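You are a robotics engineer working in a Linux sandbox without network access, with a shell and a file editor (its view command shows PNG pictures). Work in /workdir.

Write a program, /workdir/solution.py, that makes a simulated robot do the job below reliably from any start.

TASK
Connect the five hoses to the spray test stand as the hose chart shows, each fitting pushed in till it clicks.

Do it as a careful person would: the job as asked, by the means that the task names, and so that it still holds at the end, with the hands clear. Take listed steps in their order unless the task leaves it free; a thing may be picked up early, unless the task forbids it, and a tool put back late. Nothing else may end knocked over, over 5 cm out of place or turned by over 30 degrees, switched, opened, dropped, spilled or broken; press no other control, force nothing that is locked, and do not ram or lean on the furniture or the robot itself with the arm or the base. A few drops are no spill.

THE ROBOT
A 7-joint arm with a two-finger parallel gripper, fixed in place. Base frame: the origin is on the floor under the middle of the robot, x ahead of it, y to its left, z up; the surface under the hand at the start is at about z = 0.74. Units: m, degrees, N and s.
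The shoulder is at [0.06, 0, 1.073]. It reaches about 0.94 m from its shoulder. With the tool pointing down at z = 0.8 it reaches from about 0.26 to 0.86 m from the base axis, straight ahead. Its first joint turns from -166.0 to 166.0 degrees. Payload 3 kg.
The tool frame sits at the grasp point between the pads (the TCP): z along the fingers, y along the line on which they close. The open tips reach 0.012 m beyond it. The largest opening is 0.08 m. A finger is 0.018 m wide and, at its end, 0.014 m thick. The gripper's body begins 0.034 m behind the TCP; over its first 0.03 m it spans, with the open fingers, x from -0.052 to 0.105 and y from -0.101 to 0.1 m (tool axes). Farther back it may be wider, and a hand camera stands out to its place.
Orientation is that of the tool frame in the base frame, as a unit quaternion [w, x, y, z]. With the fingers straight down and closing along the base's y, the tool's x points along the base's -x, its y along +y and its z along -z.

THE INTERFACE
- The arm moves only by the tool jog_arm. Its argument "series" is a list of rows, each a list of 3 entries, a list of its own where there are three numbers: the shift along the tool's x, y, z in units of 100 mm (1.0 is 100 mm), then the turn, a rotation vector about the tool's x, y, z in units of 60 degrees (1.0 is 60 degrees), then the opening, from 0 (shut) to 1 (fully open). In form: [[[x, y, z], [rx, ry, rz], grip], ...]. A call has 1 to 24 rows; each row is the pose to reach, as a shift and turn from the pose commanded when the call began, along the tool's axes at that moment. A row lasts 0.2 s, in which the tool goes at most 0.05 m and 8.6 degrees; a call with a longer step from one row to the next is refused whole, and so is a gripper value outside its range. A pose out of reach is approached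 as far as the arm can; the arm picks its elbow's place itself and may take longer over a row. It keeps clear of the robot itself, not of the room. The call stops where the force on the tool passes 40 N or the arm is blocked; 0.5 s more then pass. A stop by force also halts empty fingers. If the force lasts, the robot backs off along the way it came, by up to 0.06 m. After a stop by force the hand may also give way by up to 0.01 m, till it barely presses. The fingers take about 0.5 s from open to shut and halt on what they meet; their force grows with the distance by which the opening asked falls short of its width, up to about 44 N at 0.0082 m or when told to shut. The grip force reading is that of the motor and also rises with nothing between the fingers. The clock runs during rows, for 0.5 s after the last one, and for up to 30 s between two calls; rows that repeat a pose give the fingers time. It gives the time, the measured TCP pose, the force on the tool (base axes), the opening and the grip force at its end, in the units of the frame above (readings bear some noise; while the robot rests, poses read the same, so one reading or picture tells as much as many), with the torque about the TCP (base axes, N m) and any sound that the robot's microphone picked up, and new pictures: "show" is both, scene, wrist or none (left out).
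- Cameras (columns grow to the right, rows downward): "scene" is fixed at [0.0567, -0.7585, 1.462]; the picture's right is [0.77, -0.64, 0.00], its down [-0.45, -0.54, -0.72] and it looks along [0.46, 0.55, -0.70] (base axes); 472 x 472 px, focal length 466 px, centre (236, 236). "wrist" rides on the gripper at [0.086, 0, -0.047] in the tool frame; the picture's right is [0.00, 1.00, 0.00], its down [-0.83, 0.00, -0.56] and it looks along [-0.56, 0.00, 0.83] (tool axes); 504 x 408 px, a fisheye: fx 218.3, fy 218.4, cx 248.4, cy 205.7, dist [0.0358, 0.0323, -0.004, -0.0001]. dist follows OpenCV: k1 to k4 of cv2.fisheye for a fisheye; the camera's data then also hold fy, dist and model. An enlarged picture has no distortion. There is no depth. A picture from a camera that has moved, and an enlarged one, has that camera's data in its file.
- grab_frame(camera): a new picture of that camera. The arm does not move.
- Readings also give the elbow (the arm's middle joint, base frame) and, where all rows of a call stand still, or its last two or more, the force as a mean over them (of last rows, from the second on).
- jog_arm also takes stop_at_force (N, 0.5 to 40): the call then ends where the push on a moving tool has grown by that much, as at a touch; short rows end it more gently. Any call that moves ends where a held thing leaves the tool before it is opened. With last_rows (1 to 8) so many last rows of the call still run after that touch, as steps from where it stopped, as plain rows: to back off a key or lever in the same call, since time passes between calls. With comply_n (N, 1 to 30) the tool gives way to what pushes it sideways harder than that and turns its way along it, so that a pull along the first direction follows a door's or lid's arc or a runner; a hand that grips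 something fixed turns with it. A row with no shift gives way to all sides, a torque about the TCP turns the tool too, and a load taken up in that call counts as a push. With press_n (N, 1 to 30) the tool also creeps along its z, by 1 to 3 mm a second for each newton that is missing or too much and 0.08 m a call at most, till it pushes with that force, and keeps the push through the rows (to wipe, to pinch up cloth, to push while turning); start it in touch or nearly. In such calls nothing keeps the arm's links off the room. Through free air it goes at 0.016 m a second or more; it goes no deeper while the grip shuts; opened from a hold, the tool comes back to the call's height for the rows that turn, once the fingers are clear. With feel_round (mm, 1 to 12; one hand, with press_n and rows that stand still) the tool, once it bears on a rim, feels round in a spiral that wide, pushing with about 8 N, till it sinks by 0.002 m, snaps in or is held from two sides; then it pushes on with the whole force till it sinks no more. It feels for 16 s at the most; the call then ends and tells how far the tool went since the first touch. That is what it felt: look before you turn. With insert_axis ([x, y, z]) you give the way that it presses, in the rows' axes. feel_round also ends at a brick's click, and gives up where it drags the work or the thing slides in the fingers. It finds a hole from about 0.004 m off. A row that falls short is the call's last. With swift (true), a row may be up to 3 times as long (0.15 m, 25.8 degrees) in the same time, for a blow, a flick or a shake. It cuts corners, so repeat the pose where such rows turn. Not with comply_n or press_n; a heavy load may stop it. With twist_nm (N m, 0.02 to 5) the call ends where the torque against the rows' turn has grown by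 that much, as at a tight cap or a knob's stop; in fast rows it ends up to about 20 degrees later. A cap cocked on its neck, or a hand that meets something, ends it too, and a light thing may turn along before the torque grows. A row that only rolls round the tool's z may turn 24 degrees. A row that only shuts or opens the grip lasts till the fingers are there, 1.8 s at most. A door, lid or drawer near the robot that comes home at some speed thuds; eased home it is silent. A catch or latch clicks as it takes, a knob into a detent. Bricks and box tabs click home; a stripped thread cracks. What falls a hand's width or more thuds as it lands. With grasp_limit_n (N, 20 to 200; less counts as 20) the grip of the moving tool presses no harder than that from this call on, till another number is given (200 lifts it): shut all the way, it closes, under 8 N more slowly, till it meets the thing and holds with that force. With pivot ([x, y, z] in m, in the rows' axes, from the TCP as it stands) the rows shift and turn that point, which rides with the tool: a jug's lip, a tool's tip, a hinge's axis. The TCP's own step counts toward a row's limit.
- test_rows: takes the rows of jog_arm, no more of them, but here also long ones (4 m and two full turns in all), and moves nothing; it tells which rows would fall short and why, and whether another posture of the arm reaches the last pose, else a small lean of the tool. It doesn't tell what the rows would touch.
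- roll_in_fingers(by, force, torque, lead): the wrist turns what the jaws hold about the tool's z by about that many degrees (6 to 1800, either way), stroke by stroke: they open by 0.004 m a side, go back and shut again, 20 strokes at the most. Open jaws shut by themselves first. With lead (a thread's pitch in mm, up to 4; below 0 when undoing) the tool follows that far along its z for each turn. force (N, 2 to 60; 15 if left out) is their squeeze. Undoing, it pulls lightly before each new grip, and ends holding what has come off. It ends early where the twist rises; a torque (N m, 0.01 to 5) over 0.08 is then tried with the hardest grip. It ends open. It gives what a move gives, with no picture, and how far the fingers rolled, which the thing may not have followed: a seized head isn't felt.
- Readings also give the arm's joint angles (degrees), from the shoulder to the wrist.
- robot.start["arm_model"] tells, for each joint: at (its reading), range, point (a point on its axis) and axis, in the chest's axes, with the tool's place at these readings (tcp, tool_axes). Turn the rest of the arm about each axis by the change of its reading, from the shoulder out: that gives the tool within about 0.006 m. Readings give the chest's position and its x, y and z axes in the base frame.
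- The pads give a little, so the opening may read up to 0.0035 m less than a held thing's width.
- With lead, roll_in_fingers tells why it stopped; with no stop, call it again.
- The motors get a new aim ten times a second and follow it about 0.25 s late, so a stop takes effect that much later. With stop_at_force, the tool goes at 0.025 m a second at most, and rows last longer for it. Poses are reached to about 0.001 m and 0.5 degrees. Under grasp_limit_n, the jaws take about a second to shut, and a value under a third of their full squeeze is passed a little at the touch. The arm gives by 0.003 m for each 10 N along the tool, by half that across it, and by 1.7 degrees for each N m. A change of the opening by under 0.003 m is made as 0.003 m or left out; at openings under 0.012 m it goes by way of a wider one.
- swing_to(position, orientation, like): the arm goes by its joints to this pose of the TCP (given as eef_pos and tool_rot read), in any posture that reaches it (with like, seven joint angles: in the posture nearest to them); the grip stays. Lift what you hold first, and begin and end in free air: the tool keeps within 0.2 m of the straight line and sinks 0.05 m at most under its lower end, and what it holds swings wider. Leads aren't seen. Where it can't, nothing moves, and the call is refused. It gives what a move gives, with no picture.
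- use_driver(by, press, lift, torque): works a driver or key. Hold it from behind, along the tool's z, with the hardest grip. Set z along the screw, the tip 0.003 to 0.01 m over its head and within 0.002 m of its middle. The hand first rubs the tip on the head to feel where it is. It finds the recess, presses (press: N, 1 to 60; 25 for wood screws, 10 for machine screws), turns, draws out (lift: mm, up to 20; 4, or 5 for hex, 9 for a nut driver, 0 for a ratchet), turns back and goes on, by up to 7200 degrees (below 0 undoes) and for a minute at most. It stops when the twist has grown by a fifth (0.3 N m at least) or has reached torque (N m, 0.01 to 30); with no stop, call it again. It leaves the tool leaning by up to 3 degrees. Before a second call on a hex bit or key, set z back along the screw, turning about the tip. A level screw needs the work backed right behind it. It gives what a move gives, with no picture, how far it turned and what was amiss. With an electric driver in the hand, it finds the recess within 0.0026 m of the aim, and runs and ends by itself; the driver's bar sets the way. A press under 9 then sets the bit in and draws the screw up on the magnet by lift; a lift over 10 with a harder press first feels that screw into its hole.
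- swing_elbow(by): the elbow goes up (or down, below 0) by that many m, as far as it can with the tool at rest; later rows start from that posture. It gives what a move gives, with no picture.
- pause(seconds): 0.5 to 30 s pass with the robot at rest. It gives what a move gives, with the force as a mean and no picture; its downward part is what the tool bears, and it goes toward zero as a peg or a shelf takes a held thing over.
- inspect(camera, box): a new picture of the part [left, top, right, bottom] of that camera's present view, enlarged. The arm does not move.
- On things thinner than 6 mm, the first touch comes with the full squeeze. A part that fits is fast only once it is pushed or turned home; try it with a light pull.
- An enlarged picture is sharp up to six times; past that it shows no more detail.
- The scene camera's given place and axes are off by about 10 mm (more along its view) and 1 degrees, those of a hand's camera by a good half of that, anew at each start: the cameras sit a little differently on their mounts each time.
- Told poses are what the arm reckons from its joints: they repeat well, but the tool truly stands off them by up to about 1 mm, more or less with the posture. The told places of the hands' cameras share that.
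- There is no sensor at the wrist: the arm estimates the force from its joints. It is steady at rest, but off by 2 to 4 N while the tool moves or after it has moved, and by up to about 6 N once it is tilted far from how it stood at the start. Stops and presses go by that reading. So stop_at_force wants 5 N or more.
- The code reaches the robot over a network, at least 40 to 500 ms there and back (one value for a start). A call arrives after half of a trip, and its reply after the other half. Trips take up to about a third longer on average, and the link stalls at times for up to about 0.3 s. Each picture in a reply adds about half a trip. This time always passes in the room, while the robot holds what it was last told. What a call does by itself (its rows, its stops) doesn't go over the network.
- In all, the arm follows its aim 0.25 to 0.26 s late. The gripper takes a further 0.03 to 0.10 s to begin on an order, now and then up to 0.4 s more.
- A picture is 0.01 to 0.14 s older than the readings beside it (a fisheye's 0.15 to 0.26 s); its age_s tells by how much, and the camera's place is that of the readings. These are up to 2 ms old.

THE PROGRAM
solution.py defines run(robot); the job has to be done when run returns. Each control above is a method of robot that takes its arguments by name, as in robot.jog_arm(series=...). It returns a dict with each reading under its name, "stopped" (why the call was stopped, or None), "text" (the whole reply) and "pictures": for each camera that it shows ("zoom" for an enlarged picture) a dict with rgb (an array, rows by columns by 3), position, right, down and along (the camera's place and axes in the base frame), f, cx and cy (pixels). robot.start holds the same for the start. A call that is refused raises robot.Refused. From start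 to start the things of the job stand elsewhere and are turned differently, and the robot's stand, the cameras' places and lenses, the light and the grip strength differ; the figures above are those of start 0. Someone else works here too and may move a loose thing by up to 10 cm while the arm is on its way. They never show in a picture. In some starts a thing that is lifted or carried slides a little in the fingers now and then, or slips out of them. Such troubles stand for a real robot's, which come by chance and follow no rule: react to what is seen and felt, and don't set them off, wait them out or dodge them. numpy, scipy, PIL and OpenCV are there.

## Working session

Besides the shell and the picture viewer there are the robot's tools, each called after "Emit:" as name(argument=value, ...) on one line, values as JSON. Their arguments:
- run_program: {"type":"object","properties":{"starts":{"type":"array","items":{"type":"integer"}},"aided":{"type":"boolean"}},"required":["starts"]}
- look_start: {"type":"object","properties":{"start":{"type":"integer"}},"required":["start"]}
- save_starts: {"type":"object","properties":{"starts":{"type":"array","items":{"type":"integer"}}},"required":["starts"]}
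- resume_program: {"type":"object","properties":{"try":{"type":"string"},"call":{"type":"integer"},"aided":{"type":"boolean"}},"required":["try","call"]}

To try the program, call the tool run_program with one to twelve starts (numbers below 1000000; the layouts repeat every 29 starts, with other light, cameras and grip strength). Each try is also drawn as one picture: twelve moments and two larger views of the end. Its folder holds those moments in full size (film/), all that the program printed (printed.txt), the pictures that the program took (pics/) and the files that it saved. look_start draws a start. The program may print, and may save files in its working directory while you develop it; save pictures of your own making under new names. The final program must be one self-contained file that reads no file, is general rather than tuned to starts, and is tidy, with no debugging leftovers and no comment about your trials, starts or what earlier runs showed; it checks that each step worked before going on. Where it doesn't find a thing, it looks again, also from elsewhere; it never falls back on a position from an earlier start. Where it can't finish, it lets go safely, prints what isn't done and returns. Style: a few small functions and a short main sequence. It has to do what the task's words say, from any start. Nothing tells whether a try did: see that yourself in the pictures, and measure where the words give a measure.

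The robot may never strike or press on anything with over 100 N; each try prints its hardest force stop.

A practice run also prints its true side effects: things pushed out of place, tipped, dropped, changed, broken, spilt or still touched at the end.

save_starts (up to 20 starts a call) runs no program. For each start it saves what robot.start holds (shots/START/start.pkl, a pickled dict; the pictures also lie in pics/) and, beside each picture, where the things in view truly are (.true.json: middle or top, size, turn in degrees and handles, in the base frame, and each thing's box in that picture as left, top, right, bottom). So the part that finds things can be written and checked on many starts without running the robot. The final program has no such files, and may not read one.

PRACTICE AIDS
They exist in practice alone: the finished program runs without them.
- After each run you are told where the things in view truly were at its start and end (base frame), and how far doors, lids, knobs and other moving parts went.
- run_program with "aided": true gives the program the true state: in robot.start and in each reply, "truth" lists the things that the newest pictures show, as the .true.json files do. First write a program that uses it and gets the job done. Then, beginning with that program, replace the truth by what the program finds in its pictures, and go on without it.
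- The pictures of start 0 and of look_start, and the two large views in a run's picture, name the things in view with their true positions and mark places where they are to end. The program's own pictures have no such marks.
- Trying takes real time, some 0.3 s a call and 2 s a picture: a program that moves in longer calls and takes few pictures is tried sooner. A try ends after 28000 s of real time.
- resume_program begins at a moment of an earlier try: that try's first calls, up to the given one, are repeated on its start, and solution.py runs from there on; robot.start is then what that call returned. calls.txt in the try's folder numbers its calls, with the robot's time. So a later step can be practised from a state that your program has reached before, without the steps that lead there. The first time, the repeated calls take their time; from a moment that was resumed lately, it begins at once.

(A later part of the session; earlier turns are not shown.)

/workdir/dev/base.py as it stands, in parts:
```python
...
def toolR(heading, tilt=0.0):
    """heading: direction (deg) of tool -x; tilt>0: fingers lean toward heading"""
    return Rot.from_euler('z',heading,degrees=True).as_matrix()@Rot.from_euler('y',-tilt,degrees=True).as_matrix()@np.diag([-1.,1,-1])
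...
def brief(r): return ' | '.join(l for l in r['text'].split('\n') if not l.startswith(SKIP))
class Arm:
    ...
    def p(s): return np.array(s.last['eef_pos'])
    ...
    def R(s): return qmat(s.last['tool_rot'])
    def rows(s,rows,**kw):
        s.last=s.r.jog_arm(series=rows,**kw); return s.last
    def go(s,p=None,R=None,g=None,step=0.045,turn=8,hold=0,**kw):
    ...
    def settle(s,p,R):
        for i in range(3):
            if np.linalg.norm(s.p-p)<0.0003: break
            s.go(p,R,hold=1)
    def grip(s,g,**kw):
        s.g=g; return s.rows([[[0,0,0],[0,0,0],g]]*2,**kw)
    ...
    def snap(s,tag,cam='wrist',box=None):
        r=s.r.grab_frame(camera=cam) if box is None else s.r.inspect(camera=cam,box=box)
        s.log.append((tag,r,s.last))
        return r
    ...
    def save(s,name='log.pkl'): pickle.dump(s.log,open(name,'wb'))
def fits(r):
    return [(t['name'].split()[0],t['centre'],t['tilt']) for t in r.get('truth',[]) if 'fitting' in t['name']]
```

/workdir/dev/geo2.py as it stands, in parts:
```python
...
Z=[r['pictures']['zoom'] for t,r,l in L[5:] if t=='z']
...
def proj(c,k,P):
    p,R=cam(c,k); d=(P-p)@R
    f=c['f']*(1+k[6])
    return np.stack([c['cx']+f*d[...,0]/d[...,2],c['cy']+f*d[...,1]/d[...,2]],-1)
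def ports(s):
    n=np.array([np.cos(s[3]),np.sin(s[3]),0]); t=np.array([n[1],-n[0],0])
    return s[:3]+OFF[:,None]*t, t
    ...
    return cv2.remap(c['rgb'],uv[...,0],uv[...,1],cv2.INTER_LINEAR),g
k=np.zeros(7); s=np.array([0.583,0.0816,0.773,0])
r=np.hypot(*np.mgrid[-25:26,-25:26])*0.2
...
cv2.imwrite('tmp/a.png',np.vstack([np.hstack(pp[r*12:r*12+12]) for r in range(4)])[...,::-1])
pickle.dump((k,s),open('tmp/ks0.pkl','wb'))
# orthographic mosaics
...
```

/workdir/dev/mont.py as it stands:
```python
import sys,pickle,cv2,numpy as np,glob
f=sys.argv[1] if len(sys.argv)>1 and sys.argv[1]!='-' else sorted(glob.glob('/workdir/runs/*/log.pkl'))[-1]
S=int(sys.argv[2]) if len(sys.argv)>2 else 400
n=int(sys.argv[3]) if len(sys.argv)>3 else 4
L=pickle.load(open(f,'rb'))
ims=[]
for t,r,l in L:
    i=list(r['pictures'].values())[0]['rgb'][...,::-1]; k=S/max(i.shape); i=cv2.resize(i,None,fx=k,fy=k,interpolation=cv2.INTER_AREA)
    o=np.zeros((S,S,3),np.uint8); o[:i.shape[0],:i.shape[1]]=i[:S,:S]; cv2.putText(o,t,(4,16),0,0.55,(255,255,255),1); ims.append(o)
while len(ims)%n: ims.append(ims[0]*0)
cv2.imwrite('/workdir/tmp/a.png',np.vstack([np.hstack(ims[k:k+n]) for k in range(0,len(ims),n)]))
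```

View /workdir/tmp/a.png

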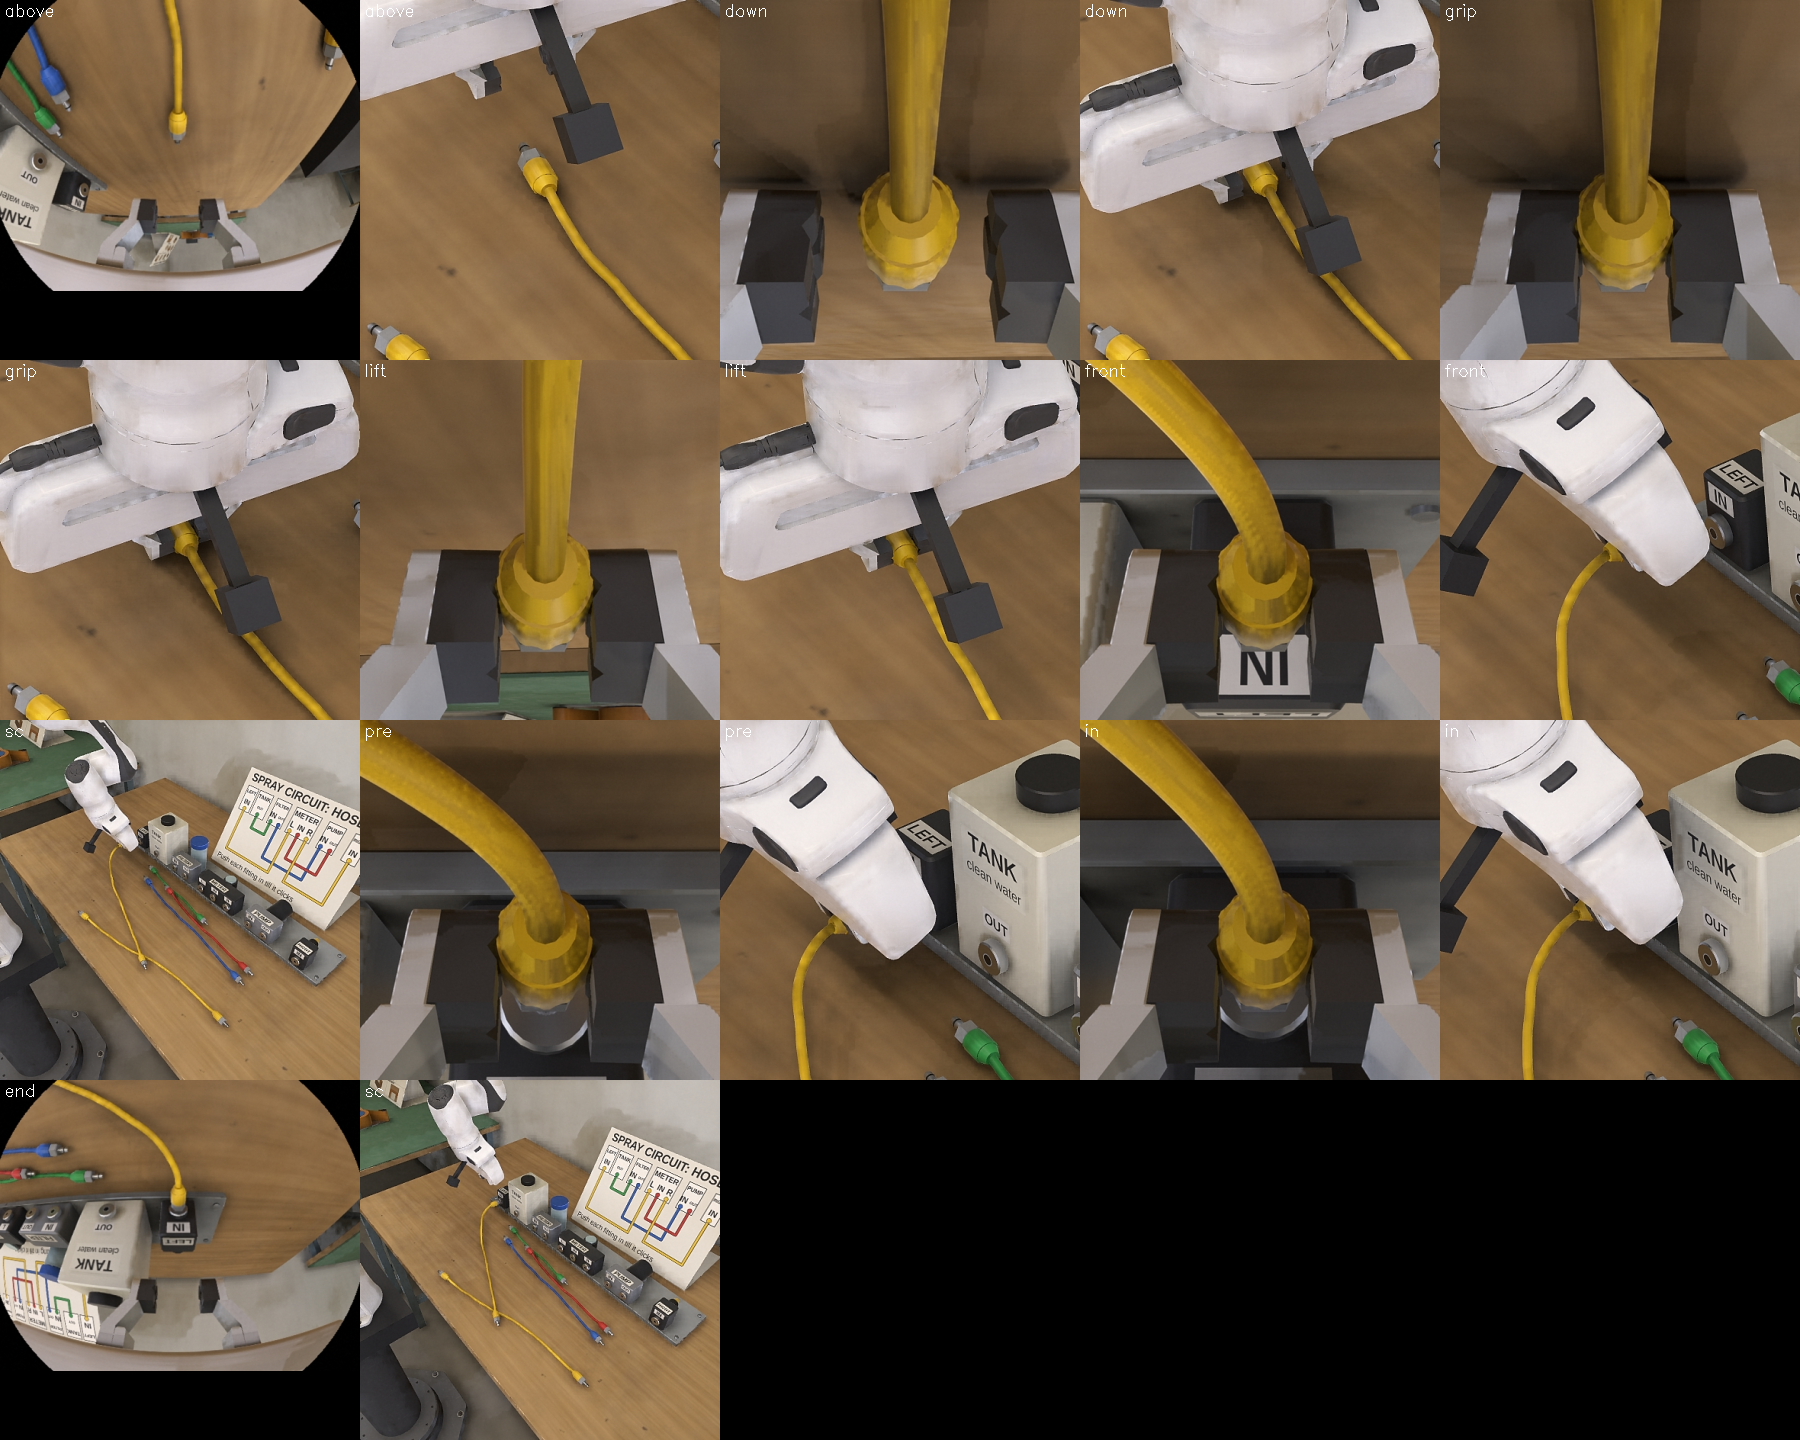

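```bash
cd /workdir; tail -12 runs/007_start0/calls.txt; grep -ci -e click -e sound runs/007_start0/printed.txt; cat > dev/e5.py <<'EOF'
def run(robot):
    a=Arm(robot)
    for i in range(6):
        d=a.R.T@np.array([0.0015,0,0])*10
        r=a.rows([[list(d),[0,0,0],0]]*3); print(brief(r)[:120], {k:v for k,v in r.items() if k not in ('text','clock','eef_pos','tool_rot','force','moment','joint angles','elbow','chest position','chest axes','truth')})
        if 'click' in r['text'] or r['stopped'] or r['force'][0]<-32: break
    r=a.snap('in','wrist',[188,210,308,330]); print(fits(r)[6])
    for i in range(7):
        d=a.R.T@np.array([-0.002,0,0])*10
        r=a.rows([[list(d),[0,0,0],0]]*3); print(brief(r)[:120])
        if r['force'][0]>8: break
    r=a.snap('in','wrist',[188,210,308,330]); print(fits(r)[6])
    print(brief(a.grip(0.35)))
    a.go(a.p+[-0.02,0,0.1]); a.go([0.6,0.08,0.88],toolR(0,-10)); r=a.snap('end','wrist',[188,100,308,220]); print(fits(r)[6])
    a.save()
EOF
cat dev/base.py dev/e5.py > solution.py
```

```text
32 29.1 s jog_arm
33 30.3 s jog_arm
34 31.4 s jog_arm
35 32.6 s jog_arm
36 33.8 s jog_arm
37 34.9 s jog_arm
38 35.0 s inspect
39 35.1 s inspect
40 36.9 s jog_arm
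41 38.1 s jog_arm
42 38.1 s grab_frame
43 38.2 s grab_frame
0
```

Emit:
resume_program(try="007_start0", call=37, aided=true)

```text
start 0: the program ran to its end; ended at 54 s after 19 calls; force stops 0; side effects: none; picture: runs/008_start0/film.png
truly, at the start (base frame, m): green hose middle [0.536, -0.166, 0.744]; green hose fitting middle [0.548, -0.036, 0.748], turned -130.0 degrees; green hose fitting middle [0.523, -0.296, 0.748], turned -170.0 degrees; blue hose middle [0.481, -0.276, 0.743]; blue hose fitting middle [0.504, -0.067, 0.748], turned -179.0 degrees; blue hose fitting middle [0.459, -0.485, 0.748], turned -177.0 degrees; red hose middle [0.506, -0.309, 0.743]; red hose fitting middle [0.527, -0.14, 0.748], turned -9.0 degrees; red hose fitting middle [0.494, -0.479, 0.748], turned -176.0 degrees; yellow hose middle [0.38, -0.226, 0.745]; yellow hose fitting middle [0.414, 0.005, 0.748], turned 176.0 degrees; yellow hose fitting middle [0.304, -0.444, 0.748], turned -118.0 degrees; yellow hose middle [0.328, -0.301, 0.743]; yellow hose fitting middle [0.283, -0.07, 0.748], turned -163.0 degrees; yellow hose fitting middle [0.357, -0.532, 0.748], turned -161.0 degrees
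truly, at the end (base frame, m): green hose middle [0.536, -0.166, 0.744]; green hose fitting middle [0.548, -0.036, 0.748], turned -130.0 degrees; green hose fitting middle [0.523, -0.296, 0.748], turned -170.0 degrees; blue hose middle [0.481, -0.276, 0.743]; blue hose fitting middle [0.504, -0.067, 0.748], turned -179.0 degrees; blue hose fitting middle [0.459, -0.485, 0.748], turned -177.0 degrees; red hose middle [0.506, -0.309, 0.743]; red hose fitting middle [0.527, -0.14, 0.748], turned -9.0 degrees; red hose fitting middle [0.494, -0.479, 0.748], turned -176.0 degrees; yellow hose middle [0.421, -0.077, 0.75]; yellow hose fitting middle [0.57, 0.08, 0.776], turned 12.0 degrees; yellow hose fitting middle [0.31, -0.283, 0.749], turned 159.0 degrees; yellow hose middle [0.329, -0.3, 0.743]; yellow hose fitting middle [0.283, -0.069, 0.748], turned 9.0 degrees; yellow hose fitting middle [0.358, -0.532, 0.748], turned 1.0 degrees
 44.0, "joints allow a turn about the tool's z of": [270.0, -300.0], 'pictures': {}}
clock: 39.6 | eef_pos: [0.5595, 0.08, 0.7837] | force: [-28.0, 3.2, 1.6] | mean force: [-28.11, 3.3, 1.7] | moment: [-0. {'stopped': None, 'mean force': [-28.11, 3.3, 1.7], 'width': 0.0144, 'grasp_force': 44.1, "joints allow a turn about the tool's z of": [270.0, -130.0], 'pictures': {}}
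clock: 40.7 | eef_pos: [0.5596, 0.08, 0.7836] | force: [-31.6, 2.6, 2.1] | mean force: [-31.61, 2.66, 2.18] | moment: [- {'stopped': None, 'mean force': [-31.61, 2.66, 2.18], 'width': 0.0144, 'grasp_force': 44.5, "joints allow a turn about the tool's z of": [270.0, -120.0], 'pictures': {}}
clock: 41.9 | eef_pos: [0.5596, 0.0798, 0.7837] | force: [-34.6, 2.0, 3.0] | mean force: [-34.62, 2.04, 3.11] | moment:  {'stopped': None, 'mean force': [-34.62, 2.04, 3.11], 'width': 0.0144, 'grasp_force': 44.5, "joints allow a turn about the tool's z of": [270.0, -120.0], 'pictures': {}}
('yellow', [0.57, 0.08, 0.776], 90)
clock: 43.1 | eef_pos: [0.5596, 0.0798, 0.7837] | force: [-30.5, 2.1, 2.7] | mean force: [-30.56, 2.17, 2.72] | moment: 
clock: 44.3 | eef_pos: [0.5596, 0.0798, 0.7836] | force: [-22.9, 2.4, 1.7] | mean force: [-22.94, 2.38, 1.61] | moment: 
clock: 45.5 | eef_pos: [0.5595, 0.0797, 0.7836] | force: [-19.7, 2.8, 0.8] | mean force: [-19.47, 2.73, 0.99] | moment: 
clock: 46.6 | eef_pos: [0.5595, 0.0797, 0.7835] | force: [-14.2, 2.3, -0.2] | mean force: [-14.09, 2.31, -0.08] | moment
clock: 47.8 | eef_pos: [0.5594, 0.0797, 0.7834] | force: [-6.2, 1.8, -1.6] | mean force: [-6.32, 1.86, -1.65] | moment: 
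clock: 49.0 | eef_pos: [0.5594, 0.0797, 0.7833] | force: [-2.7, 2.1, -2.0] | mean force: [-2.52, 1.99, -2.17] | moment: 
clock: 50.1 | eef_pos: [0.5593, 0.0797, 0.7832] | force: [2.4, 1.8, -3.1] | mean force: [2.67, 1.78, -2.99] | moment: [-
('yellow', [0.57, 0.08, 0.776], 91)
clock: 51.6 | eef_pos: [0.5579, 0.0791, 0.7832] | force: [-0.8, -0.3, 0.0] | mean force: [0.69, 0.44, -1.4] | moment: [-0.01, 0.06, -0.03] | width: 0.0283 | grasp_force: 0.0 | joint angles: [14.1, 33.1, 3.9, 118.5, 139.2, -11.9, -124.2]
STOP clock: 53.7 | eef_pos: [0.5533, 0.0788, 0.8813] | force: [0.3, -1.2, 0.6] | moment: [0.08, 0.01, -0.14] | width: 0.0283 | grasp_force: 0.0 | joint angles: [-0.3, 27.0, 14.8, 109.9, 162.4, -32.9, -153.7] | out of reach, approached as far as the arm can: row 2 (row 2: joint 5, 6 at its end (1 is at the shoulder); short by 0.015 m and 7.0 degrees)
('yellow', [0.57, 0.08, 0.776], 91)
```

```bash
cd /workdir; head -5 runs/008_start0/printed.txt | cut -c1-420; tail -22 runs/008_start0/calls.txt | head -4; python3 dev/mont.py - 400 3
```

```text
clock: 36.1 | eef_pos: [0.5591, 0.0799, 0.7838] | force: [-15.9, 2.8, 0.2] | mean force: [-16.1, 2.79, 0.17] | moment: [ {'stopped': None, 'mean force': [-16.1, 2.79, 0.17], 'width': 0.0144, 'grasp_force': 44.3, "joints allow a turn about the tool's z of": [270.0, -360.0], 'heard': 'snap', 'pictures': {}}
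clock: 37.2 | eef_pos: [0.5595, 0.08, 0.7838] | force: [-19.3, 2.9, 0.2] | mean force: [-19.35, 2.91, 0.24] | moment: [- {'stopped': None, 'mean force': [-19.35, 2.91, 0.24], 'width': 0.0144, 'grasp_force': 44.1, "joints allow a turn about the tool's z of": [270.0, -300.0], 'pictures': {}}
clock: 38.4 | eef_pos: [0.5595, 0.08, 0.7838] | force: [-24.4, 3.1, 0.9] | mean force: [-24.42, 3.15, 0.89] | moment: [- {'stopped': None, 'mean force': [-24.42, 3.15, 0.89], 'width': 0.0144, 'grasp_force': 44.0, "joints allow a turn about the tool's z of": [270.0, -300.0], 'pictures': {}}
clock: 39.6 | eef_pos: [0.5595, 0.08, 0.7837] | force: [-28.0, 3.2, 1.6] | mean force: [-28.11, 3.3, 1.7] | moment: [-0. {'stopped': None, 'mean force': [-28.11, 3.3, 1.7], 'width': 0.0144, 'grasp_force': 44.1, "joints allow a turn about the tool's z of": [270.0, -130.0], 'pictures': {}}
clock: 40.7 | eef_pos: [0.5596, 0.08, 0.7836] | force: [-31.6, 2.6, 2.1] | mean force: [-31.61, 2.66, 2.18] | moment: [- {'stopped': None, 'mean force': [-31.61, 2.66, 2.18], 'width': 0.0144, 'grasp_force': 44.5, "joints allow a turn about the tool's z of": [270.0, -120.0], 'pictures': {}}
35 32.6 s jog_arm
36 33.8 s jog_arm
37 34.9 s jog_arm
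38 36.1 s jog_arm
```

View /workdir/tmp/a.png

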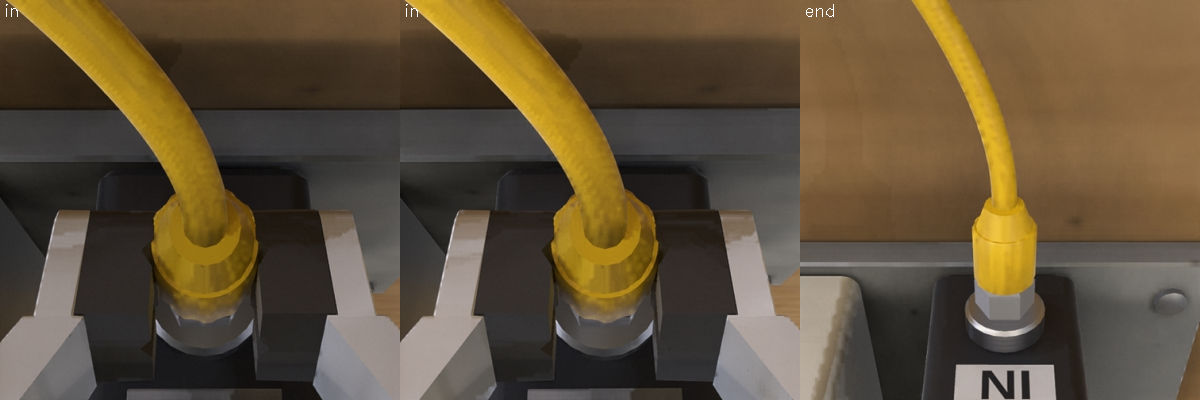

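```bash
cd /workdir; cat > dev/geo3.py <<'EOF'
import sys; sys.path.insert(0,'dev')
exec(open('dev/geo2.py').read().split('k=np.zeros(7)')[0])
k,s=pickle.load(open('tmp/ks0.pkl','rb'))
def ortho(cs,X):
    out=np.zeros(X.shape[:2]+(3,),np.uint8); best=np.full(X.shape[:2],1e4)
    for c in cs:
        uv=proj(c,k,X).astype(np.float32)-0.5
        im=cv2.remap(c['rgb'],uv[...,0],uv[...,1],cv2.INTER_LINEAR); d=np.abs(uv[...,0]-252)+1e5*((uv[...,1]<0)|(uv[...,1]>420)|(uv[...,0]<0)|(uv[...,0]>503))
        m=d<best; out[m]=im[m]; best[m]=d[m]
    return out
U=np.arange(-80,700,0.5)*1e-3
def grid(im,v0):
    im=im.copy()
    for u in range(-50,700,50): cv2.line(im,((u+80)*2,0),((u+80)*2,8),(255,0,0),1); cv2.putText(im,str(u),((u+80)*2,20),0,0.4,(255,0,0),1)
    for j in range(0,len(im),20): cv2.line(im,(0,j),(8,j),(255,0,0),1); cv2.putText(im,str(v0-j//2),(10,j+4),0,0.35,(255,0,0),1)
    return im
H=np.arange(110,-45,-0.5)*1e-3
X=s[:3]+np.stack(np.broadcast_arrays(0.008,-U[None,:],H[:,None]),-1); a=grid(ortho(Z[:8],X),110)
V=np.arange(130,-40,-0.5)*1e-3
o=[a]
for z in (0.032,-0.028):
    X=s[:3]+np.stack(np.broadcast_arrays(V[:,None],-U[None,:],z),-1); o.append(grid(ortho([Z[8],Z[14],Z[20]] if z>0 else Z[:8],X),130))
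cv2.imwrite('tmp/a.png',np.vstack(o)[...,::-1])
EOF
python3 dev/geo3.py
```

```text
(no output)
```

View /workdir/tmp/a.png

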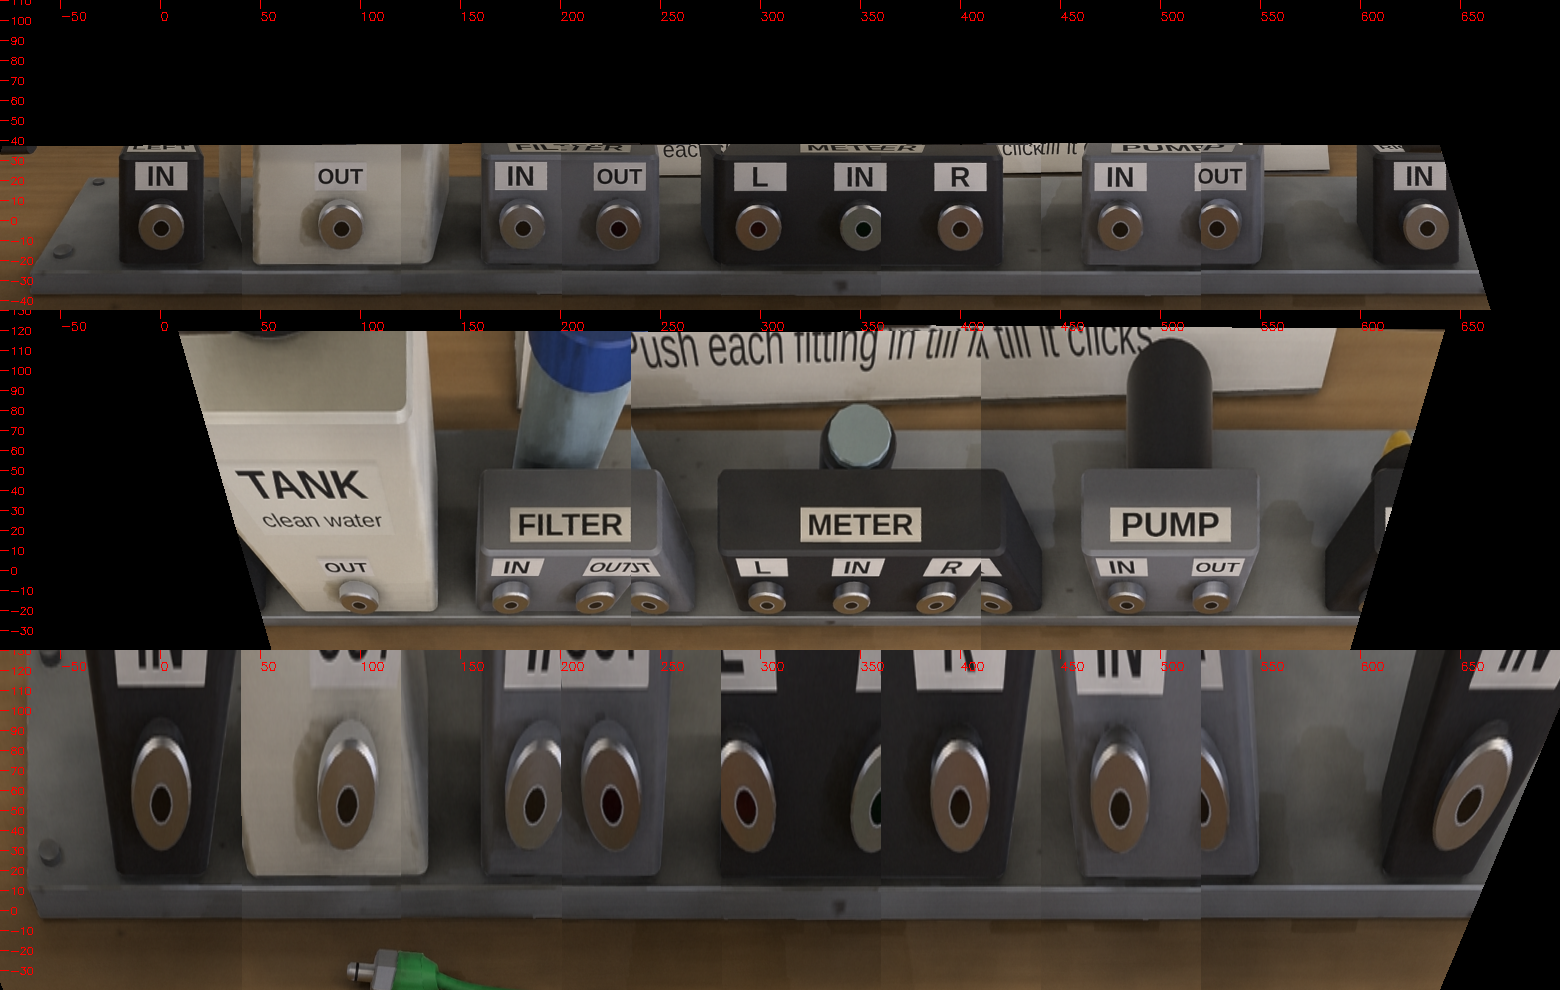

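```bash
cd /workdir; mkdir -p src; cat > src/00_head.py <<'EOF'
"""Connect the five hoses of the spray test stand.

Lengths are in m and angles in degrees. Once the stand is found, all places are given in its
frame: the origin lies on the table under the leftmost port, x points into the ports, y to the
left and z up. A heading is a direction in that frame; 0 points into the ports.
"""
import itertools
from dataclasses import dataclass

import cv2
import numpy as np
from scipy import ndimage, optimize
from scipy.spatial import cKDTree
from scipy.spatial.transform import Rotation

# The stand: its ports from left to right, and its parts as (x0, x1, y0, y1, top, colour).
PORT_NAMES = ["LEFT IN", "TANK OUT", "FILTER IN", "FILTER OUT", "METER L", "METER IN", "METER R",
              "PUMP IN", "PUMP OUT", "RIGHT IN"]
PORT_HEIGHT = 0.036
PORTS = np.array([[0, -y / 1000, PORT_HEIGHT] for y in (0, 90, 180, 230, 300, 350, 400, 480, 530, 630)])
WOOD, STEEL, WHITE, BLACK = (150, 110, 65), (115, 115, 115), (205, 200, 185), (35, 35, 35)
PARTS = [(0.004, 0.125, -0.700, 0.070, 0.012, STEEL),
         (0.008, 0.050, -0.021, 0.021, 0.068, BLACK),
         (0.008, 0.100, -0.136, -0.044, 0.132, WHITE),
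         (0.037, 0.071, -0.107, -0.073, 0.142, BLACK),
         (0.008, 0.050, -0.251, -0.159, 0.068, STEEL),
         (0.065, 0.101, -0.223, -0.187, 0.108, (35, 65, 160)),
         (0.008, 0.050, -0.421, -0.279, 0.068, BLACK),
         (0.008, 0.050, -0.551, -0.459, 0.068, STEEL),
         (0.050, 0.110, -0.526, -0.484, 0.062, BLACK),
         (0.008, 0.050, -0.651, -0.609, 0.068, BLACK)]
LABELS = [(0.014, 0.032, -y - w, -y + w, 0.0685, WHITE)
          for y, w in ((0, 0.016), (0.205, 0.03), (0.35, 0.03), (0.505, 0.03), (0.63, 0.016))]
TABLE_GUESS = 0.74
EOF
cat > src/10_geom.py <<'EOF'


# ---------------------------------------------------------------- geometry and cameras

def turn(axis, degrees):
    return Rotation.from_euler(axis, degrees, degrees=True).as_matrix()


def direction(heading):
    return np.array([np.cos(np.radians(heading)), np.sin(np.radians(heading)), 0.0])


def heading_of(vector):
    return float(np.degrees(np.arctan2(vector[1], vector[0])))


def wrap(angle, low=-180.0):
    return (angle - low) % 360 + low


def up(height):
    return np.array([0.0, 0.0, height])


def grid(xs, ys, z):
    """Points of a level plane, with x along the rows and y along the columns."""
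    return np.stack(np.broadcast_arrays(xs[:, None], ys[None, :], z), -1)


@dataclass
class Frame:
    origin: np.ndarray
    yaw: float

    def __post_init__(self):
        self.axes = turn("z", self.yaw)

    def to_base(self, points):
        return self.origin + points @ self.axes.T

    def from_base(self, points):
        return (points - self.origin) @ self.axes


BASE = Frame(np.zeros(3), 0.0)


class View:
    """A picture with its camera placed in a frame; mount is the camera's shift and turn on its mount."""

    def __init__(self, picture, frame=BASE, mount=np.zeros(6)):
        self.picture, self.rgb = picture, picture["rgb"]
        axes = Rotation.from_matrix(np.array([picture[k] for k in ("right", "down", "along")]).T).as_matrix()
        self.position = frame.from_base(picture["position"] + axes @ mount[:3])
        self.axes = frame.axes.T @ axes @ Rotation.from_rotvec(mount[3:]).as_matrix()

    def project(self, points):
        local = (points - self.position) @ self.axes
        flat = local[..., :2] / np.maximum(local[..., 2:], 1e-4)
        if "dist" in self.picture:
            radius = np.maximum(np.linalg.norm(flat, axis=-1, keepdims=True), 1e-9)
            angle = np.arctan(radius)
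            flat = flat / radius * angle * np.polyval([*self.picture["dist"][::-1], 1], angle ** 2)
        return flat * self.picture["f"] + (self.picture["cx"], self.picture["cy"])

    def shows(self, points, border=0):
        pixels = self.project(points)
        return ((pixels > border) & (pixels < np.array(self.rgb.shape[1::-1]) - border)).all(-1)

    def sample(self, points, image=None):
        """The colours at a two-dimensional array of points."""
        pixels = (self.project(points) - 0.5).astype(np.float32)
        return cv2.remap(self.rgb if image is None else image, pixels[..., 0], pixels[..., 1], cv2.INTER_LINEAR)
EOF
cat > src/30_stand.py <<'EOF'


# ---------------------------------------------------------------- finding the stand

def stand_pattern():
    """Points on the stand's upper faces and on the table before it, with their colours."""
    points, colours = [], []
    for x, y in itertools.product((-0.02, 0.023, 0.042, 0.055, 0.083), np.arange(-0.68, 0.06, 0.0225)):
        tops = [part[4:] for part in PARTS + LABELS if part[0] < x < part[1] and part[2] < y < part[3]]
        top, colour = max(tops, default=(0.0, WOOD))
        if top != PARTS[0][4] or not -0.65 < y < 0.02 or x < 0.03:
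            points.append((x, y, top))
            colours.append(colour)
    return np.array(points), np.array(colours, np.float32)


def pattern_match(view, image, poses):
    """How well the stand's colours correlate with the picture, for poses (x, y, yaw) of its middle."""
    points, colours = stand_pattern()
    points = points - PORTS[5] * (1, 1, 0)
    cos, sin = np.cos(np.radians(poses[:, 2:])), np.sin(np.radians(poses[:, 2:]))
    placed = np.stack(np.broadcast_arrays(poses[:, :1] + cos * points[:, 0] - sin * points[:, 1],
                                          poses[:, 1:2] + sin * points[:, 0] + cos * points[:, 1],
                                          TABLE_GUESS + points[:, 2]), -1)
    seen, wanted = view.sample(placed, image), opponent(colours)
    seen, wanted = seen - seen.mean(1, keepdims=True), wanted - wanted.mean(0)
    return (seen * wanted).sum((1, 2)) / np.sqrt((seen ** 2).sum((1, 2)) * (wanted ** 2).sum() + 1e-6)


def opponent(rgb):
    """Lightness and two strengthened colour differences."""
    return np.sqrt(rgb) @ np.array([[0.33, 1.0, 1.0], [0.33, -1.0, 0.5], [0.33, 0.0, -1.5]], np.float32)


def search_stand(view, guess=None):
    """The frame in which the stand fits the picture best, and that fit (up to 1)."""
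    image = opponent(view.rgb.astype(np.float32))
    if guess is None:
        places = grid(np.arange(-1, 1, 0.02), np.arange(-1, 1, 0.02), TABLE_GUESS).reshape(-1, 3)
        places = places[view.shows(places, 40) & (np.abs(np.hypot(*places.T[:2]) - 0.68) < 0.25)]
        poses = np.array([(*p[:2], heading_of(p) + a) for p in places for a in range(-72, 73, 4)])
    else:
        poses = np.array([(*guess.to_base(PORTS[5])[:2], guess.yaw)])
    for blur, step in ((3, 0.0), (2, 0.012), (1.5, 0.006), (1, 0.003), (1, 0.0015)):
        steps = np.array(list(itertools.product(range(-2, 3) if step else [0], repeat=3))) * step * (1, 1, 160)
        poses = (poses[:, None] + steps).reshape(-1, 3)
        smooth = cv2.GaussianBlur(image, None, blur)
        scores = np.concatenate([pattern_match(view, smooth, poses[i:i + 2000]) for i in range(0, len(poses), 2000)])
        poses = poses[np.argsort(-scores)[:8 if step else 40]]
    x, y, yaw = poses[0]
    return Frame(np.array([x, y, TABLE_GUESS]) - turn("z", yaw) @ (PORTS[5] * (1, 1, 0)), yaw), scores.max()


def find_hole(view, port, reach):
    """The middle of a port's hole, looked for in the ports' plane within reach of port, or None."""
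    pixel, rim = 0.0002, 25
    offsets = np.arange(-round(reach / pixel) - rim, round(reach / pixel) + rim + 1) * pixel
    patch = view.sample(port + grid(offsets, offsets, 0.0)[..., ::-1]).astype(np.float32).mean(2)
    radius = np.hypot(*np.mgrid[-rim:rim + 1, -rim:rim + 1]) * pixel
    hole = np.select([radius < 0.0035, radius < 0.0042], [0.0, 1.5], 0.9).astype(np.float32)
    match = cv2.matchTemplate(patch, hole, cv2.TM_CCOEFF_NORMED)
    i, j = np.unravel_index(match.argmax(), match.shape)
    if match[i, j] < 0.72 or min(i, j) == 0 or max(i, j) == len(match) - 1:
        return None
    return port + (0, offsets[j + rim] + pixel * peak_shift(match[i, j - 1:j + 2]),
                   offsets[i + rim] + pixel * peak_shift(match[i - 1:i + 2, j]))


def peak_shift(three):
    return (three[2] - three[0]) / (2 * (2 * three[1] - three[0] - three[2]) + 1e-9)


def fit_ports(pictures, frame, mount, reach):
    """The stand's frame and the hand camera's mount that put the ports where the pictures show holes."""
    sights = []
    for picture in pictures:
        view = View(picture, frame, mount)
        for port in PORTS[view.shows(PORTS, 25)]:
            hole = find_hole(view, port, reach)
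            if hole is not None:
                sights.append((picture, port, view.project(hole)))

    def misfit(x):
        placed = Frame(x[:3], np.degrees(x[3]))
        pixels = [View(picture, placed, x[4:]).project(port) - pixel for picture, port, pixel in sights]
        return np.concatenate(pixels + [x[4:7] / 0.01, x[7:] / 0.02, [(x[2] - TABLE_GUESS) / 0.01]])

    fit = optimize.least_squares(misfit, np.r_[frame.origin, np.radians(frame.yaw), mount], loss="soft_l1", x_scale=1e-3)
    good = np.hypot(*fit.fun[:-7].reshape(-1, 2).T) < 2.5
    return Frame(fit.x[:3], np.degrees(fit.x[3])), fit.x[4:], int(good.sum())
EOF
cat > dev/t_stand.py <<'EOF'
import pickle,json,time,glob
exec(''.join(open(f).read() for f in ['src/00_head.py','src/10_geom.py','src/30_stand.py']))
np.set_printoptions(precision=3,suppress=True,linewidth=200)
out={}
for i in range(32):
    d=pickle.load(open(f'shots/{i}/start.pkl','rb')); t0=time.time()
    fr,sc=search_stand(View(d['pictures']['scene'])); t1=time.time()-t0
    fw,sw=search_stand(View(d['pictures']['wrist']),fr)
    t=json.load(open(f'shots/{i}/pics/000_scene.true.json'))
    F=[(x['name'][0],fr.from_base(np.array(x['centre']))) for x in t['things'] if 'fitting' in x['name']]
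    out[i]=fr
    print(i,fr.origin[:2],round(fr.yaw,1),round(float(sc),2),'|',(fw.origin-fr.origin)[:2],round(fw.yaw-fr.yaw,1),round(float(sw),2),round(t1,1),'base',fr.from_base(np.zeros(3))[:2],' '.join(f'{c}{-p[1]*1e3:.0f},{-p[0]*1e3:.0f}' for c,p in F))
pickle.dump({k:(v.origin,v.yaw) for k,v in out.items()},open('tmp/frames.pkl','wb'))
EOF
python3 dev/t_stand.py
```

```text
0 [0.576 0.083] 1.4 0.82 | [0.004 0.002] -1.0 0.76 0.7 base [-0.578 -0.07 ] g119,31 g378,62 b149,75 b565,130 r222,54 r560,95 y75,164 y521,284 y146,296 y610,233
1 [0.614 0.135] -0.5 0.79 | [0.023 0.003] 1.4 0.81 0.5 base [-0.613 -0.141] g-60,5 g195,60 b208,16 b620,102 r429,93 r755,-2 y70,242 y532,162 y170,73 y606,204
2 [0.595 0.09 ] 2.4 0.84 | [-0.027 -0.007] -0.2 0.77 0.7 base [-0.598 -0.064] g-64,77 g197,80 b1,140 b415,69 r338,41 r669,98 y91,233 y549,222 y124,242 y593,291
3 [0.561 0.09 ] 3.2 0.8 | [ 0.022 -0.004] -1.9 0.81 0.8 base [-0.565 -0.059] g14,114 g274,104 b137,140 b558,129 r378,102 r720,108 y-27,162 y433,99 y202,258 y663,160
4 [0.579 0.092] 1.0 0.77 | [-0.005 -0.012] -1.2 0.64 0.8 base [-0.581 -0.082] g54,169 g284,45 b166,20 b567,130 r420,65 r760,93 y-45,77 y418,162 y76,271 y547,259
5 [0.583 0.015] -0.5 0.86 | [-0.003  0.009] 2.2 0.79 0.5 base [-0.583 -0.02 ] g-71,93 g190,93 b80,81 b500,61 r402,51 r740,3 y70,144 y540,174 y125,203 y594,235
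6 [-0.101  0.71 ] 92.4 0.79 | [-0.033  0.028] -4.3 0.79 0.7 base [-0.714 -0.071] g-37,24 g219,75 b115,111 b532,171 r345,57 r685,46 y-86,118 y382,169 y73,181 y541,239
7 [0.598 0.068] 1.1 0.84 | [-0.012  0.02 ] -1.4 0.78 0.7 base [-0.599 -0.057] g3,55 g192,224 b31,95 b451,106 r296,228 r629,159 y-64,176 y400,237 y94,276 y565,297
8 [-0.051  0.69 ] 89.5 0.72 | [ 0.034 -0.032] 4.3 0.27 0.6 base [-0.69  -0.058] g150,33 g367,172 b50,127 b456,25 r442,274 r700,71 y85,67 y553,26 y153,247 y624,262
9 [0.589 0.11 ] 0.8 0.8 | [-0.015  0.021] -1.0 0.75 0.6 base [-0.59  -0.102] g-62,60 g198,86 b137,172 b549,147 r345,100 r683,146 y60,129 y519,189 y203,272 y666,185
10 [ 0.608 -0.066] 0.9 0.76 | [-0.048  0.003] 0.5 0.46 0.5 base [-0.607  0.075] g39,60 g255,193 b2,156 b413,61 r349,144 r686,89 y33,247 y502,202 y146,287 y613,236
11 [0.628 0.081] 0.1 0.77 | [-0.001 -0.006] 0.2 0.57 0.9 base [-0.628 -0.08 ] g35,46 g295,27 b142,78 b558,32 r416,18 r749,88 y148,172 y595,40 y231,199 y700,148
12 [ 0.601 -0.007] 0.5 0.84 | [-0.049 -0.014] 0.7 0.71 0.8 base [-0.601  0.012] g19,89 g279,99 b159,166 b569,75 r353,74 r686,146 y93,204 y563,182 y62,277 y533,268
13 [0.637 0.082] 0.8 0.84 | [-0.012 -0.001] -0.5 0.81 0.7 base [-0.638 -0.073] g39,52 g300,50 b149,86 b569,65 r388,107 r726,66 y-72,102 y389,192 y72,190 y533,127
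14 [0.554 0.023] 2.0 0.84 | [0.031 0.009] -2.2 0.81 0.8 base [-0.555 -0.004] g11,84 g264,18 b97,130 b509,45 r330,99 r668,141 y3,195 y473,159 y152,277 y616,197
15 [0.639 0.104] -1.4 0.72 | [-0.013 -0.018] 2.4 0.73 0.8 base [-0.636 -0.119] g35,132 g293,90 b28,31 b449,40 r374,110 r701,16 y59,273 y478,81 y124,153 y594,166
16 [ 0.556 -0.044] 2.9 0.82 | [0.016 0.032] -2.9 0.79 1.0 base [-0.553  0.072] g-81,35 g172,99 b148,28 b569,54 r277,92 r619,92 y17,49 y488,73 y9,108 y463,233
17 [-0.09   0.681] 90.4 0.78 | [ 0.01  -0.005] -0.2 0.3 0.8 base [-0.682 -0.085] g-31,70 g212,161 b168,41 b579,129 r398,138 r720,39 y-11,217 y460,188 y167,277 y637,250
18 [0.583 0.094] -1.5 0.72 | [ 0.002 -0.021] 1.2 0.79 0.5 base [-0.581 -0.11 ] g55,25 g315,37 b158,148 b579,130 r345,101 r684,130 y-2,201 y467,154 y78,278 y541,192
19 [-0.096  0.688] 92.2 0.77 | [-0.021 -0.02 ] -4.1 0.45 0.7 base [-0.691 -0.07 ] g-56,45 g205,74 b84,114 b491,9 r353,-9 r674,100 y-66,100 y389,221 y239,317 y653,244
20 [-0.008  0.601] 93.0 0.75 | [-0.024 -0.005] -1.4 0.09 0.9 base [-0.601  0.023] g-67,31 g190,75 b126,95 b546,114 r245,17 r586,35 y155,10 y613,117 y191,228 y660,186
21 [ 0.595 -0.061] 1.1 0.81 | [-0.009  0.045] -1.4 0.82 0.9 base [-0.593  0.072] g-39,124 g220,97 b135,146 b556,151 r344,94 r684,66 y11,82 y481,69 y170,251 y636,174
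22 [ 0.578 -0.028] -0.8 0.82 | [-0.004 -0.003] 1.7 0.78 0.5 base [-0.579  0.02 ] g-61,71 g199,45 b103,93 b517,27 r348,26 r686,74 y-8,188 y462,174 y138,217 y608,232
23 [-0.042  0.69 ] 90.1 0.87 | [0.021 0.006] -1.7 0.82 0.6 base [-0.69  -0.041] g-38,85 g223,92 b100,126 b521,149 r297,51 r634,105 y38,161 y509,192 y222,209 y693,210
24 [0.569 0.067] 3.2 0.8 | [ 0.011 -0.041] -3.6 0.8 1.0 base [-0.572 -0.035] g-6,20 g244,97 b171,130 b592,143 r395,125 r732,66 y174,263 y639,188 y59,148 y529,178
25 [-0.071  0.69 ] 90.4 0.84 | [-0.018 -0.027] 1.4 0.76 0.7 base [-0.69  -0.067] g-19,32 g220,115 b142,150 b547,85 r308,80 r648,68 y-96,52 y371,62 y255,250 y712,136
26 [-0.072  0.686] 89.4 0.84 | [-0.01  -0.019] 1.7 0.12 0.5 base [-0.686 -0.079] g-36,70 g225,60 b238,147 b659,135 r397,29 r735,69 y37,139 y505,182 y246,213 y716,196
27 [ 0.565 -0.038] 0.9 0.75 | [ 0.024 -0.033] -0.5 0.73 0.5 base [-0.564  0.046] g47,48 g308,61 b227,125 b648,121 r384,90 r716,159 y125,160 y596,165 y206,297 y667,203
28 [-0.128  0.708] 92.6 0.8 | [ 0.044 -0.043] 0.2 0.47 0.9 base [-0.713 -0.096] g-16,141 g239,88 b171,112 b587,175 r398,105 r730,183 y72,180 y542,209 y149,260 y617,304
29 [0.581 0.058] 0.8 0.84 | [0.015 0.012] 0.5 0.78 0.8 base [-0.582 -0.05 ] g93,34 g353,63 b124,79 b541,130 r197,57 r536,95 y51,168 y498,284 y124,300 y587,232
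30 [0.638 0.133] 0.9 0.78 | [-0.011 -0.007] -1.7 0.65 0.9 base [-0.64  -0.123] g-62,27 g191,89 b205,45 b615,140 r424,127 r752,40 y62,267 y526,199 y165,100 y598,242
31 [0.603 0.08 ] -0.2 0.85 | [-0.024 -0.003] 0.2 0.74 0.6 base [-0.602 -0.082] g-70,88 g191,79 b-2,148 b408,58 r330,34 r663,75 y92,236 y549,205 y126,244 y596,272
```

```bash
cd /workdir; sed -n 14,26p runs/007_start0/calls.txt; cat > dev/e6.py <<'EOF'
def run(robot):
    a=Arm(robot)
    port=np.array([0.5788,0.0801,0.7758]); rel=np.array([-0.029,0.0004,0.0192]); R=toolR(0,20)
    def depth(): return round(((a.p+a.R@rel-port)*1e3)[0],1), ((a.p+a.R@rel-port)*1e3)[1:].round(1)
    def push(d,**kw):
        n=int(np.ceil(abs(d)/0.001)); v=a.R.T@np.array([d,0,0])*10
        return a.rows([[list(v*i/n),[0,0,0],0] for i in range(1,n+1)],**kw)
    for dy,dz in ((0,0),(1.5,0),(2.5,0),(3.5,0),(0,1.5),(0,2.5),(0,-1.5),(0,-2.5),(0,-3.5)):
        p=port+np.array([-4,dy,dz])*1e-3-R@rel
        a.go(p,R,hold=1); a.settle(p,R); d0=depth()
        r=push(0.012,stop_at_force=7)
        r2=a.snap('in','wrist',[188,210,308,330])
        print(dy,dz,d0,'->',depth(),r['force'],r['stopped'],r.get('heard'),fits(r2)[6])
        push(-0.012)
    for dy,dz in ((3.5,0),(0,-4),(-3,3)):
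        p=port+np.array([-2,dy,dz])*1e-3-R@rel
        a.go(p,R,hold=1); a.settle(p,R); d0=depth()
        t=a.last['clock']
        r=a.rows([[[0,0,0],[0,0,0],0]]*4,press_n=9,feel_round=6,insert_axis=list(a.R.T@[1,0,0]))
        r2=a.snap('in','wrist',[188,210,308,330])
        print('feel',dy,dz,d0,'->',depth(),r['clock']-t,fits(r2)[6],brief(r))
        push(-0.016)
    a.save()
EOF
cat dev/base.py dev/e6.py > solution.py
```

```text
14 12.6 s inspect
15 12.7 s inspect
16 16.7 s jog_arm
17 16.7 s inspect
18 16.8 s inspect
19 16.9 s grab_frame
20 17.9 s jog_arm
21 18.9 s jog_arm
22 19.8 s jog_arm
23 20.8 s jog_arm
24 20.9 s inspect
25 20.9 s inspect
26 22.1 s jog_arm
```

Emit:
resume_program(try="007_start0", call=20, aided=true)

```text
start 0: the program ran to its end; ended at 136 s after 78 calls; force stops 0; side effects: sp yellow1 hose a is still touched; picture: runs/009_start0/film.png
truly, at the start (base frame, m): green hose middle [0.536, -0.166, 0.744]; green hose fitting middle [0.548, -0.036, 0.748], turned -130.0 degrees; green hose fitting middle [0.523, -0.296, 0.748], turned -170.0 degrees; blue hose middle [0.481, -0.276, 0.743]; blue hose fitting middle [0.504, -0.067, 0.748], turned -179.0 degrees; blue hose fitting middle [0.459, -0.485, 0.748], turned -177.0 degrees; red hose middle [0.506, -0.309, 0.743]; red hose fitting middle [0.527, -0.14, 0.748], turned -9.0 degrees; red hose fitting middle [0.494, -0.479, 0.748], turned -176.0 degrees; yellow hose middle [0.38, -0.226, 0.745]; yellow hose fitting middle [0.414, 0.005, 0.748], turned 176.0 degrees; yellow hose fitting middle [0.304, -0.444, 0.748], turned -118.0 degrees; yellow hose middle [0.328, -0.301, 0.743]; yellow hose fitting middle [0.283, -0.07, 0.748], turned -163.0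 degrees; yellow hose fitting middle [0.357, -0.532, 0.748], turned -161.0 degrees
truly, at the end (base frame, m): green hose middle [0.536, -0.166, 0.744]; green hose fitting middle [0.548, -0.036, 0.748], turned -130.0 degrees; green hose fitting middle [0.523, -0.296, 0.748], turned -170.0 degrees; blue hose middle [0.481, -0.276, 0.743]; blue hose fitting middle [0.504, -0.067, 0.748], turned -179.0 degrees; blue hose fitting middle [0.459, -0.485, 0.748], turned -177.0 degrees; red hose middle [0.506, -0.309, 0.743]; red hose fitting middle [0.527, -0.14, 0.748], turned -9.0 degrees; red hose fitting middle [0.494, -0.479, 0.748], turned -176.0 degrees; yellow hose middle [0.404, -0.072, 0.751]; yellow hose fitting middle [0.549, 0.08, 0.776], turned -156.0 degrees; yellow hose fitting middle [0.309, -0.283, 0.749], turned 162.0 degrees; yellow hose middle [0.329, -0.3, 0.743]; yellow hose fitting middle [0.283, -0.069, 0.748], turned 9.0 degrees; yellow hose fitting middle [0.358, -0.532, 0.748], turned 1.0 degrees
1.1, -1.1] stopped in row 10: the force on the tool changed by as much as was asked; the commanded pose now lies on the row's line, as far along as the tool got None ('yellow', [0.558, 0.08, 0.775], 90)
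0 -2.5 (np.float64(-4.3), array([-0.2, -2.4])) -> (np.float64(1.5), array([-0.2, -2.6])) [0.3, -1.4, -1.4] stopped in row 9: the force on the tool changed by as much as was asked; the commanded pose now lies on the row's line, as far along as the tool got None ('yellow', [0.558, 0.08, 0.774], 89)
0 -3.5 (np.float64(-3.7), array([ 0.4, -3.4])) -> (np.float64(1.5), array([ 0.2, -3.3])) [-0.7, 0.4, -1.1] stopped in row 9: the force on the tool changed by as much as was asked; the commanded pose now lies on the row's line, as far along as the tool got None ('yellow', [0.558, 0.08, 0.773], 90)
feel 3.5 0 (np.float64(-1.9), array([ 3.2, -0.2])) -> (np.float64(8.8), array([ 0.4, -0.7])) 4.799999999999997 ('yellow', [0.565, 0.08, 0.776], 90) clock: 111.0 | eef_pos: [0.5538, 0.0805, 0.7834] | force: [-0.4, -0.8, -0.6] | mean force: [-6.41, -0.23, 0.78] | moment: [-0.18, 0.15, 0.01] | width: 0.0144 | grasp_force: 43.9 | joint angles: [14.4, 32.4, 5.6, 121.3, 128.4, -12.2, -111.3] | the tool went since the first touch: [0.0074, -0.003, -0.0004] | stopped in row 4: it sank and bears again, or is held from two sides; the commanded pose is now the measured one
feel 0 -4 (np.float64(-1.9), array([-0.2, -3.9])) -> (np.float64(8.4), array([ 0.1, -0.6])) 5.299999999999997 ('yellow', [0.565, 0.08, 0.776], 90) clock: 121.1 | eef_pos: [0.5535, 0.0799, 0.7837] | force: [0.1, 0.0, -0.3] | mean force: [-5.93, -0.36, -0.56] | moment: [-0.14, -0.07, 0.01] | width: 0.0144 | grasp_force: 43.9 | joint angles: [11.6, 32.4, 8.7, 121.7, 125.6, -13.0, -109.7] | the tool went since the first touch: [0.0071, -0.0002, 0.004] | stopped in row 4: it sank and bears again, or is held from two sides; the commanded pose is now the measured one
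feel -3 3 (np.float64(-2.0), array([-3. ,  3.1])) -> (np.float64(8.6), array([ 0.3, -0.1])) 5.299999999999983 ('yellow', [0.565, 0.08, 0.777], 88) clock: 132.2 | eef_pos: [0.5538, 0.08, 0.7846] | force: [0.5, -0.2, -0.7] | mean force: [-5.67, 0.63, -0.38] | moment: [-0.35, 0.24, 0.08] | width: 0.0144 | grasp_force: 44.5 | joint angles: [9.7, 32.8, 11.0, 121.5, 123.4, -14.7, -108.4] | the tool went since the first touch: [0.0072, 0.0026, -0.0019] | stopped in row 4: it sank and bears again, or is held from two sides; the commanded pose is now the measured one
```

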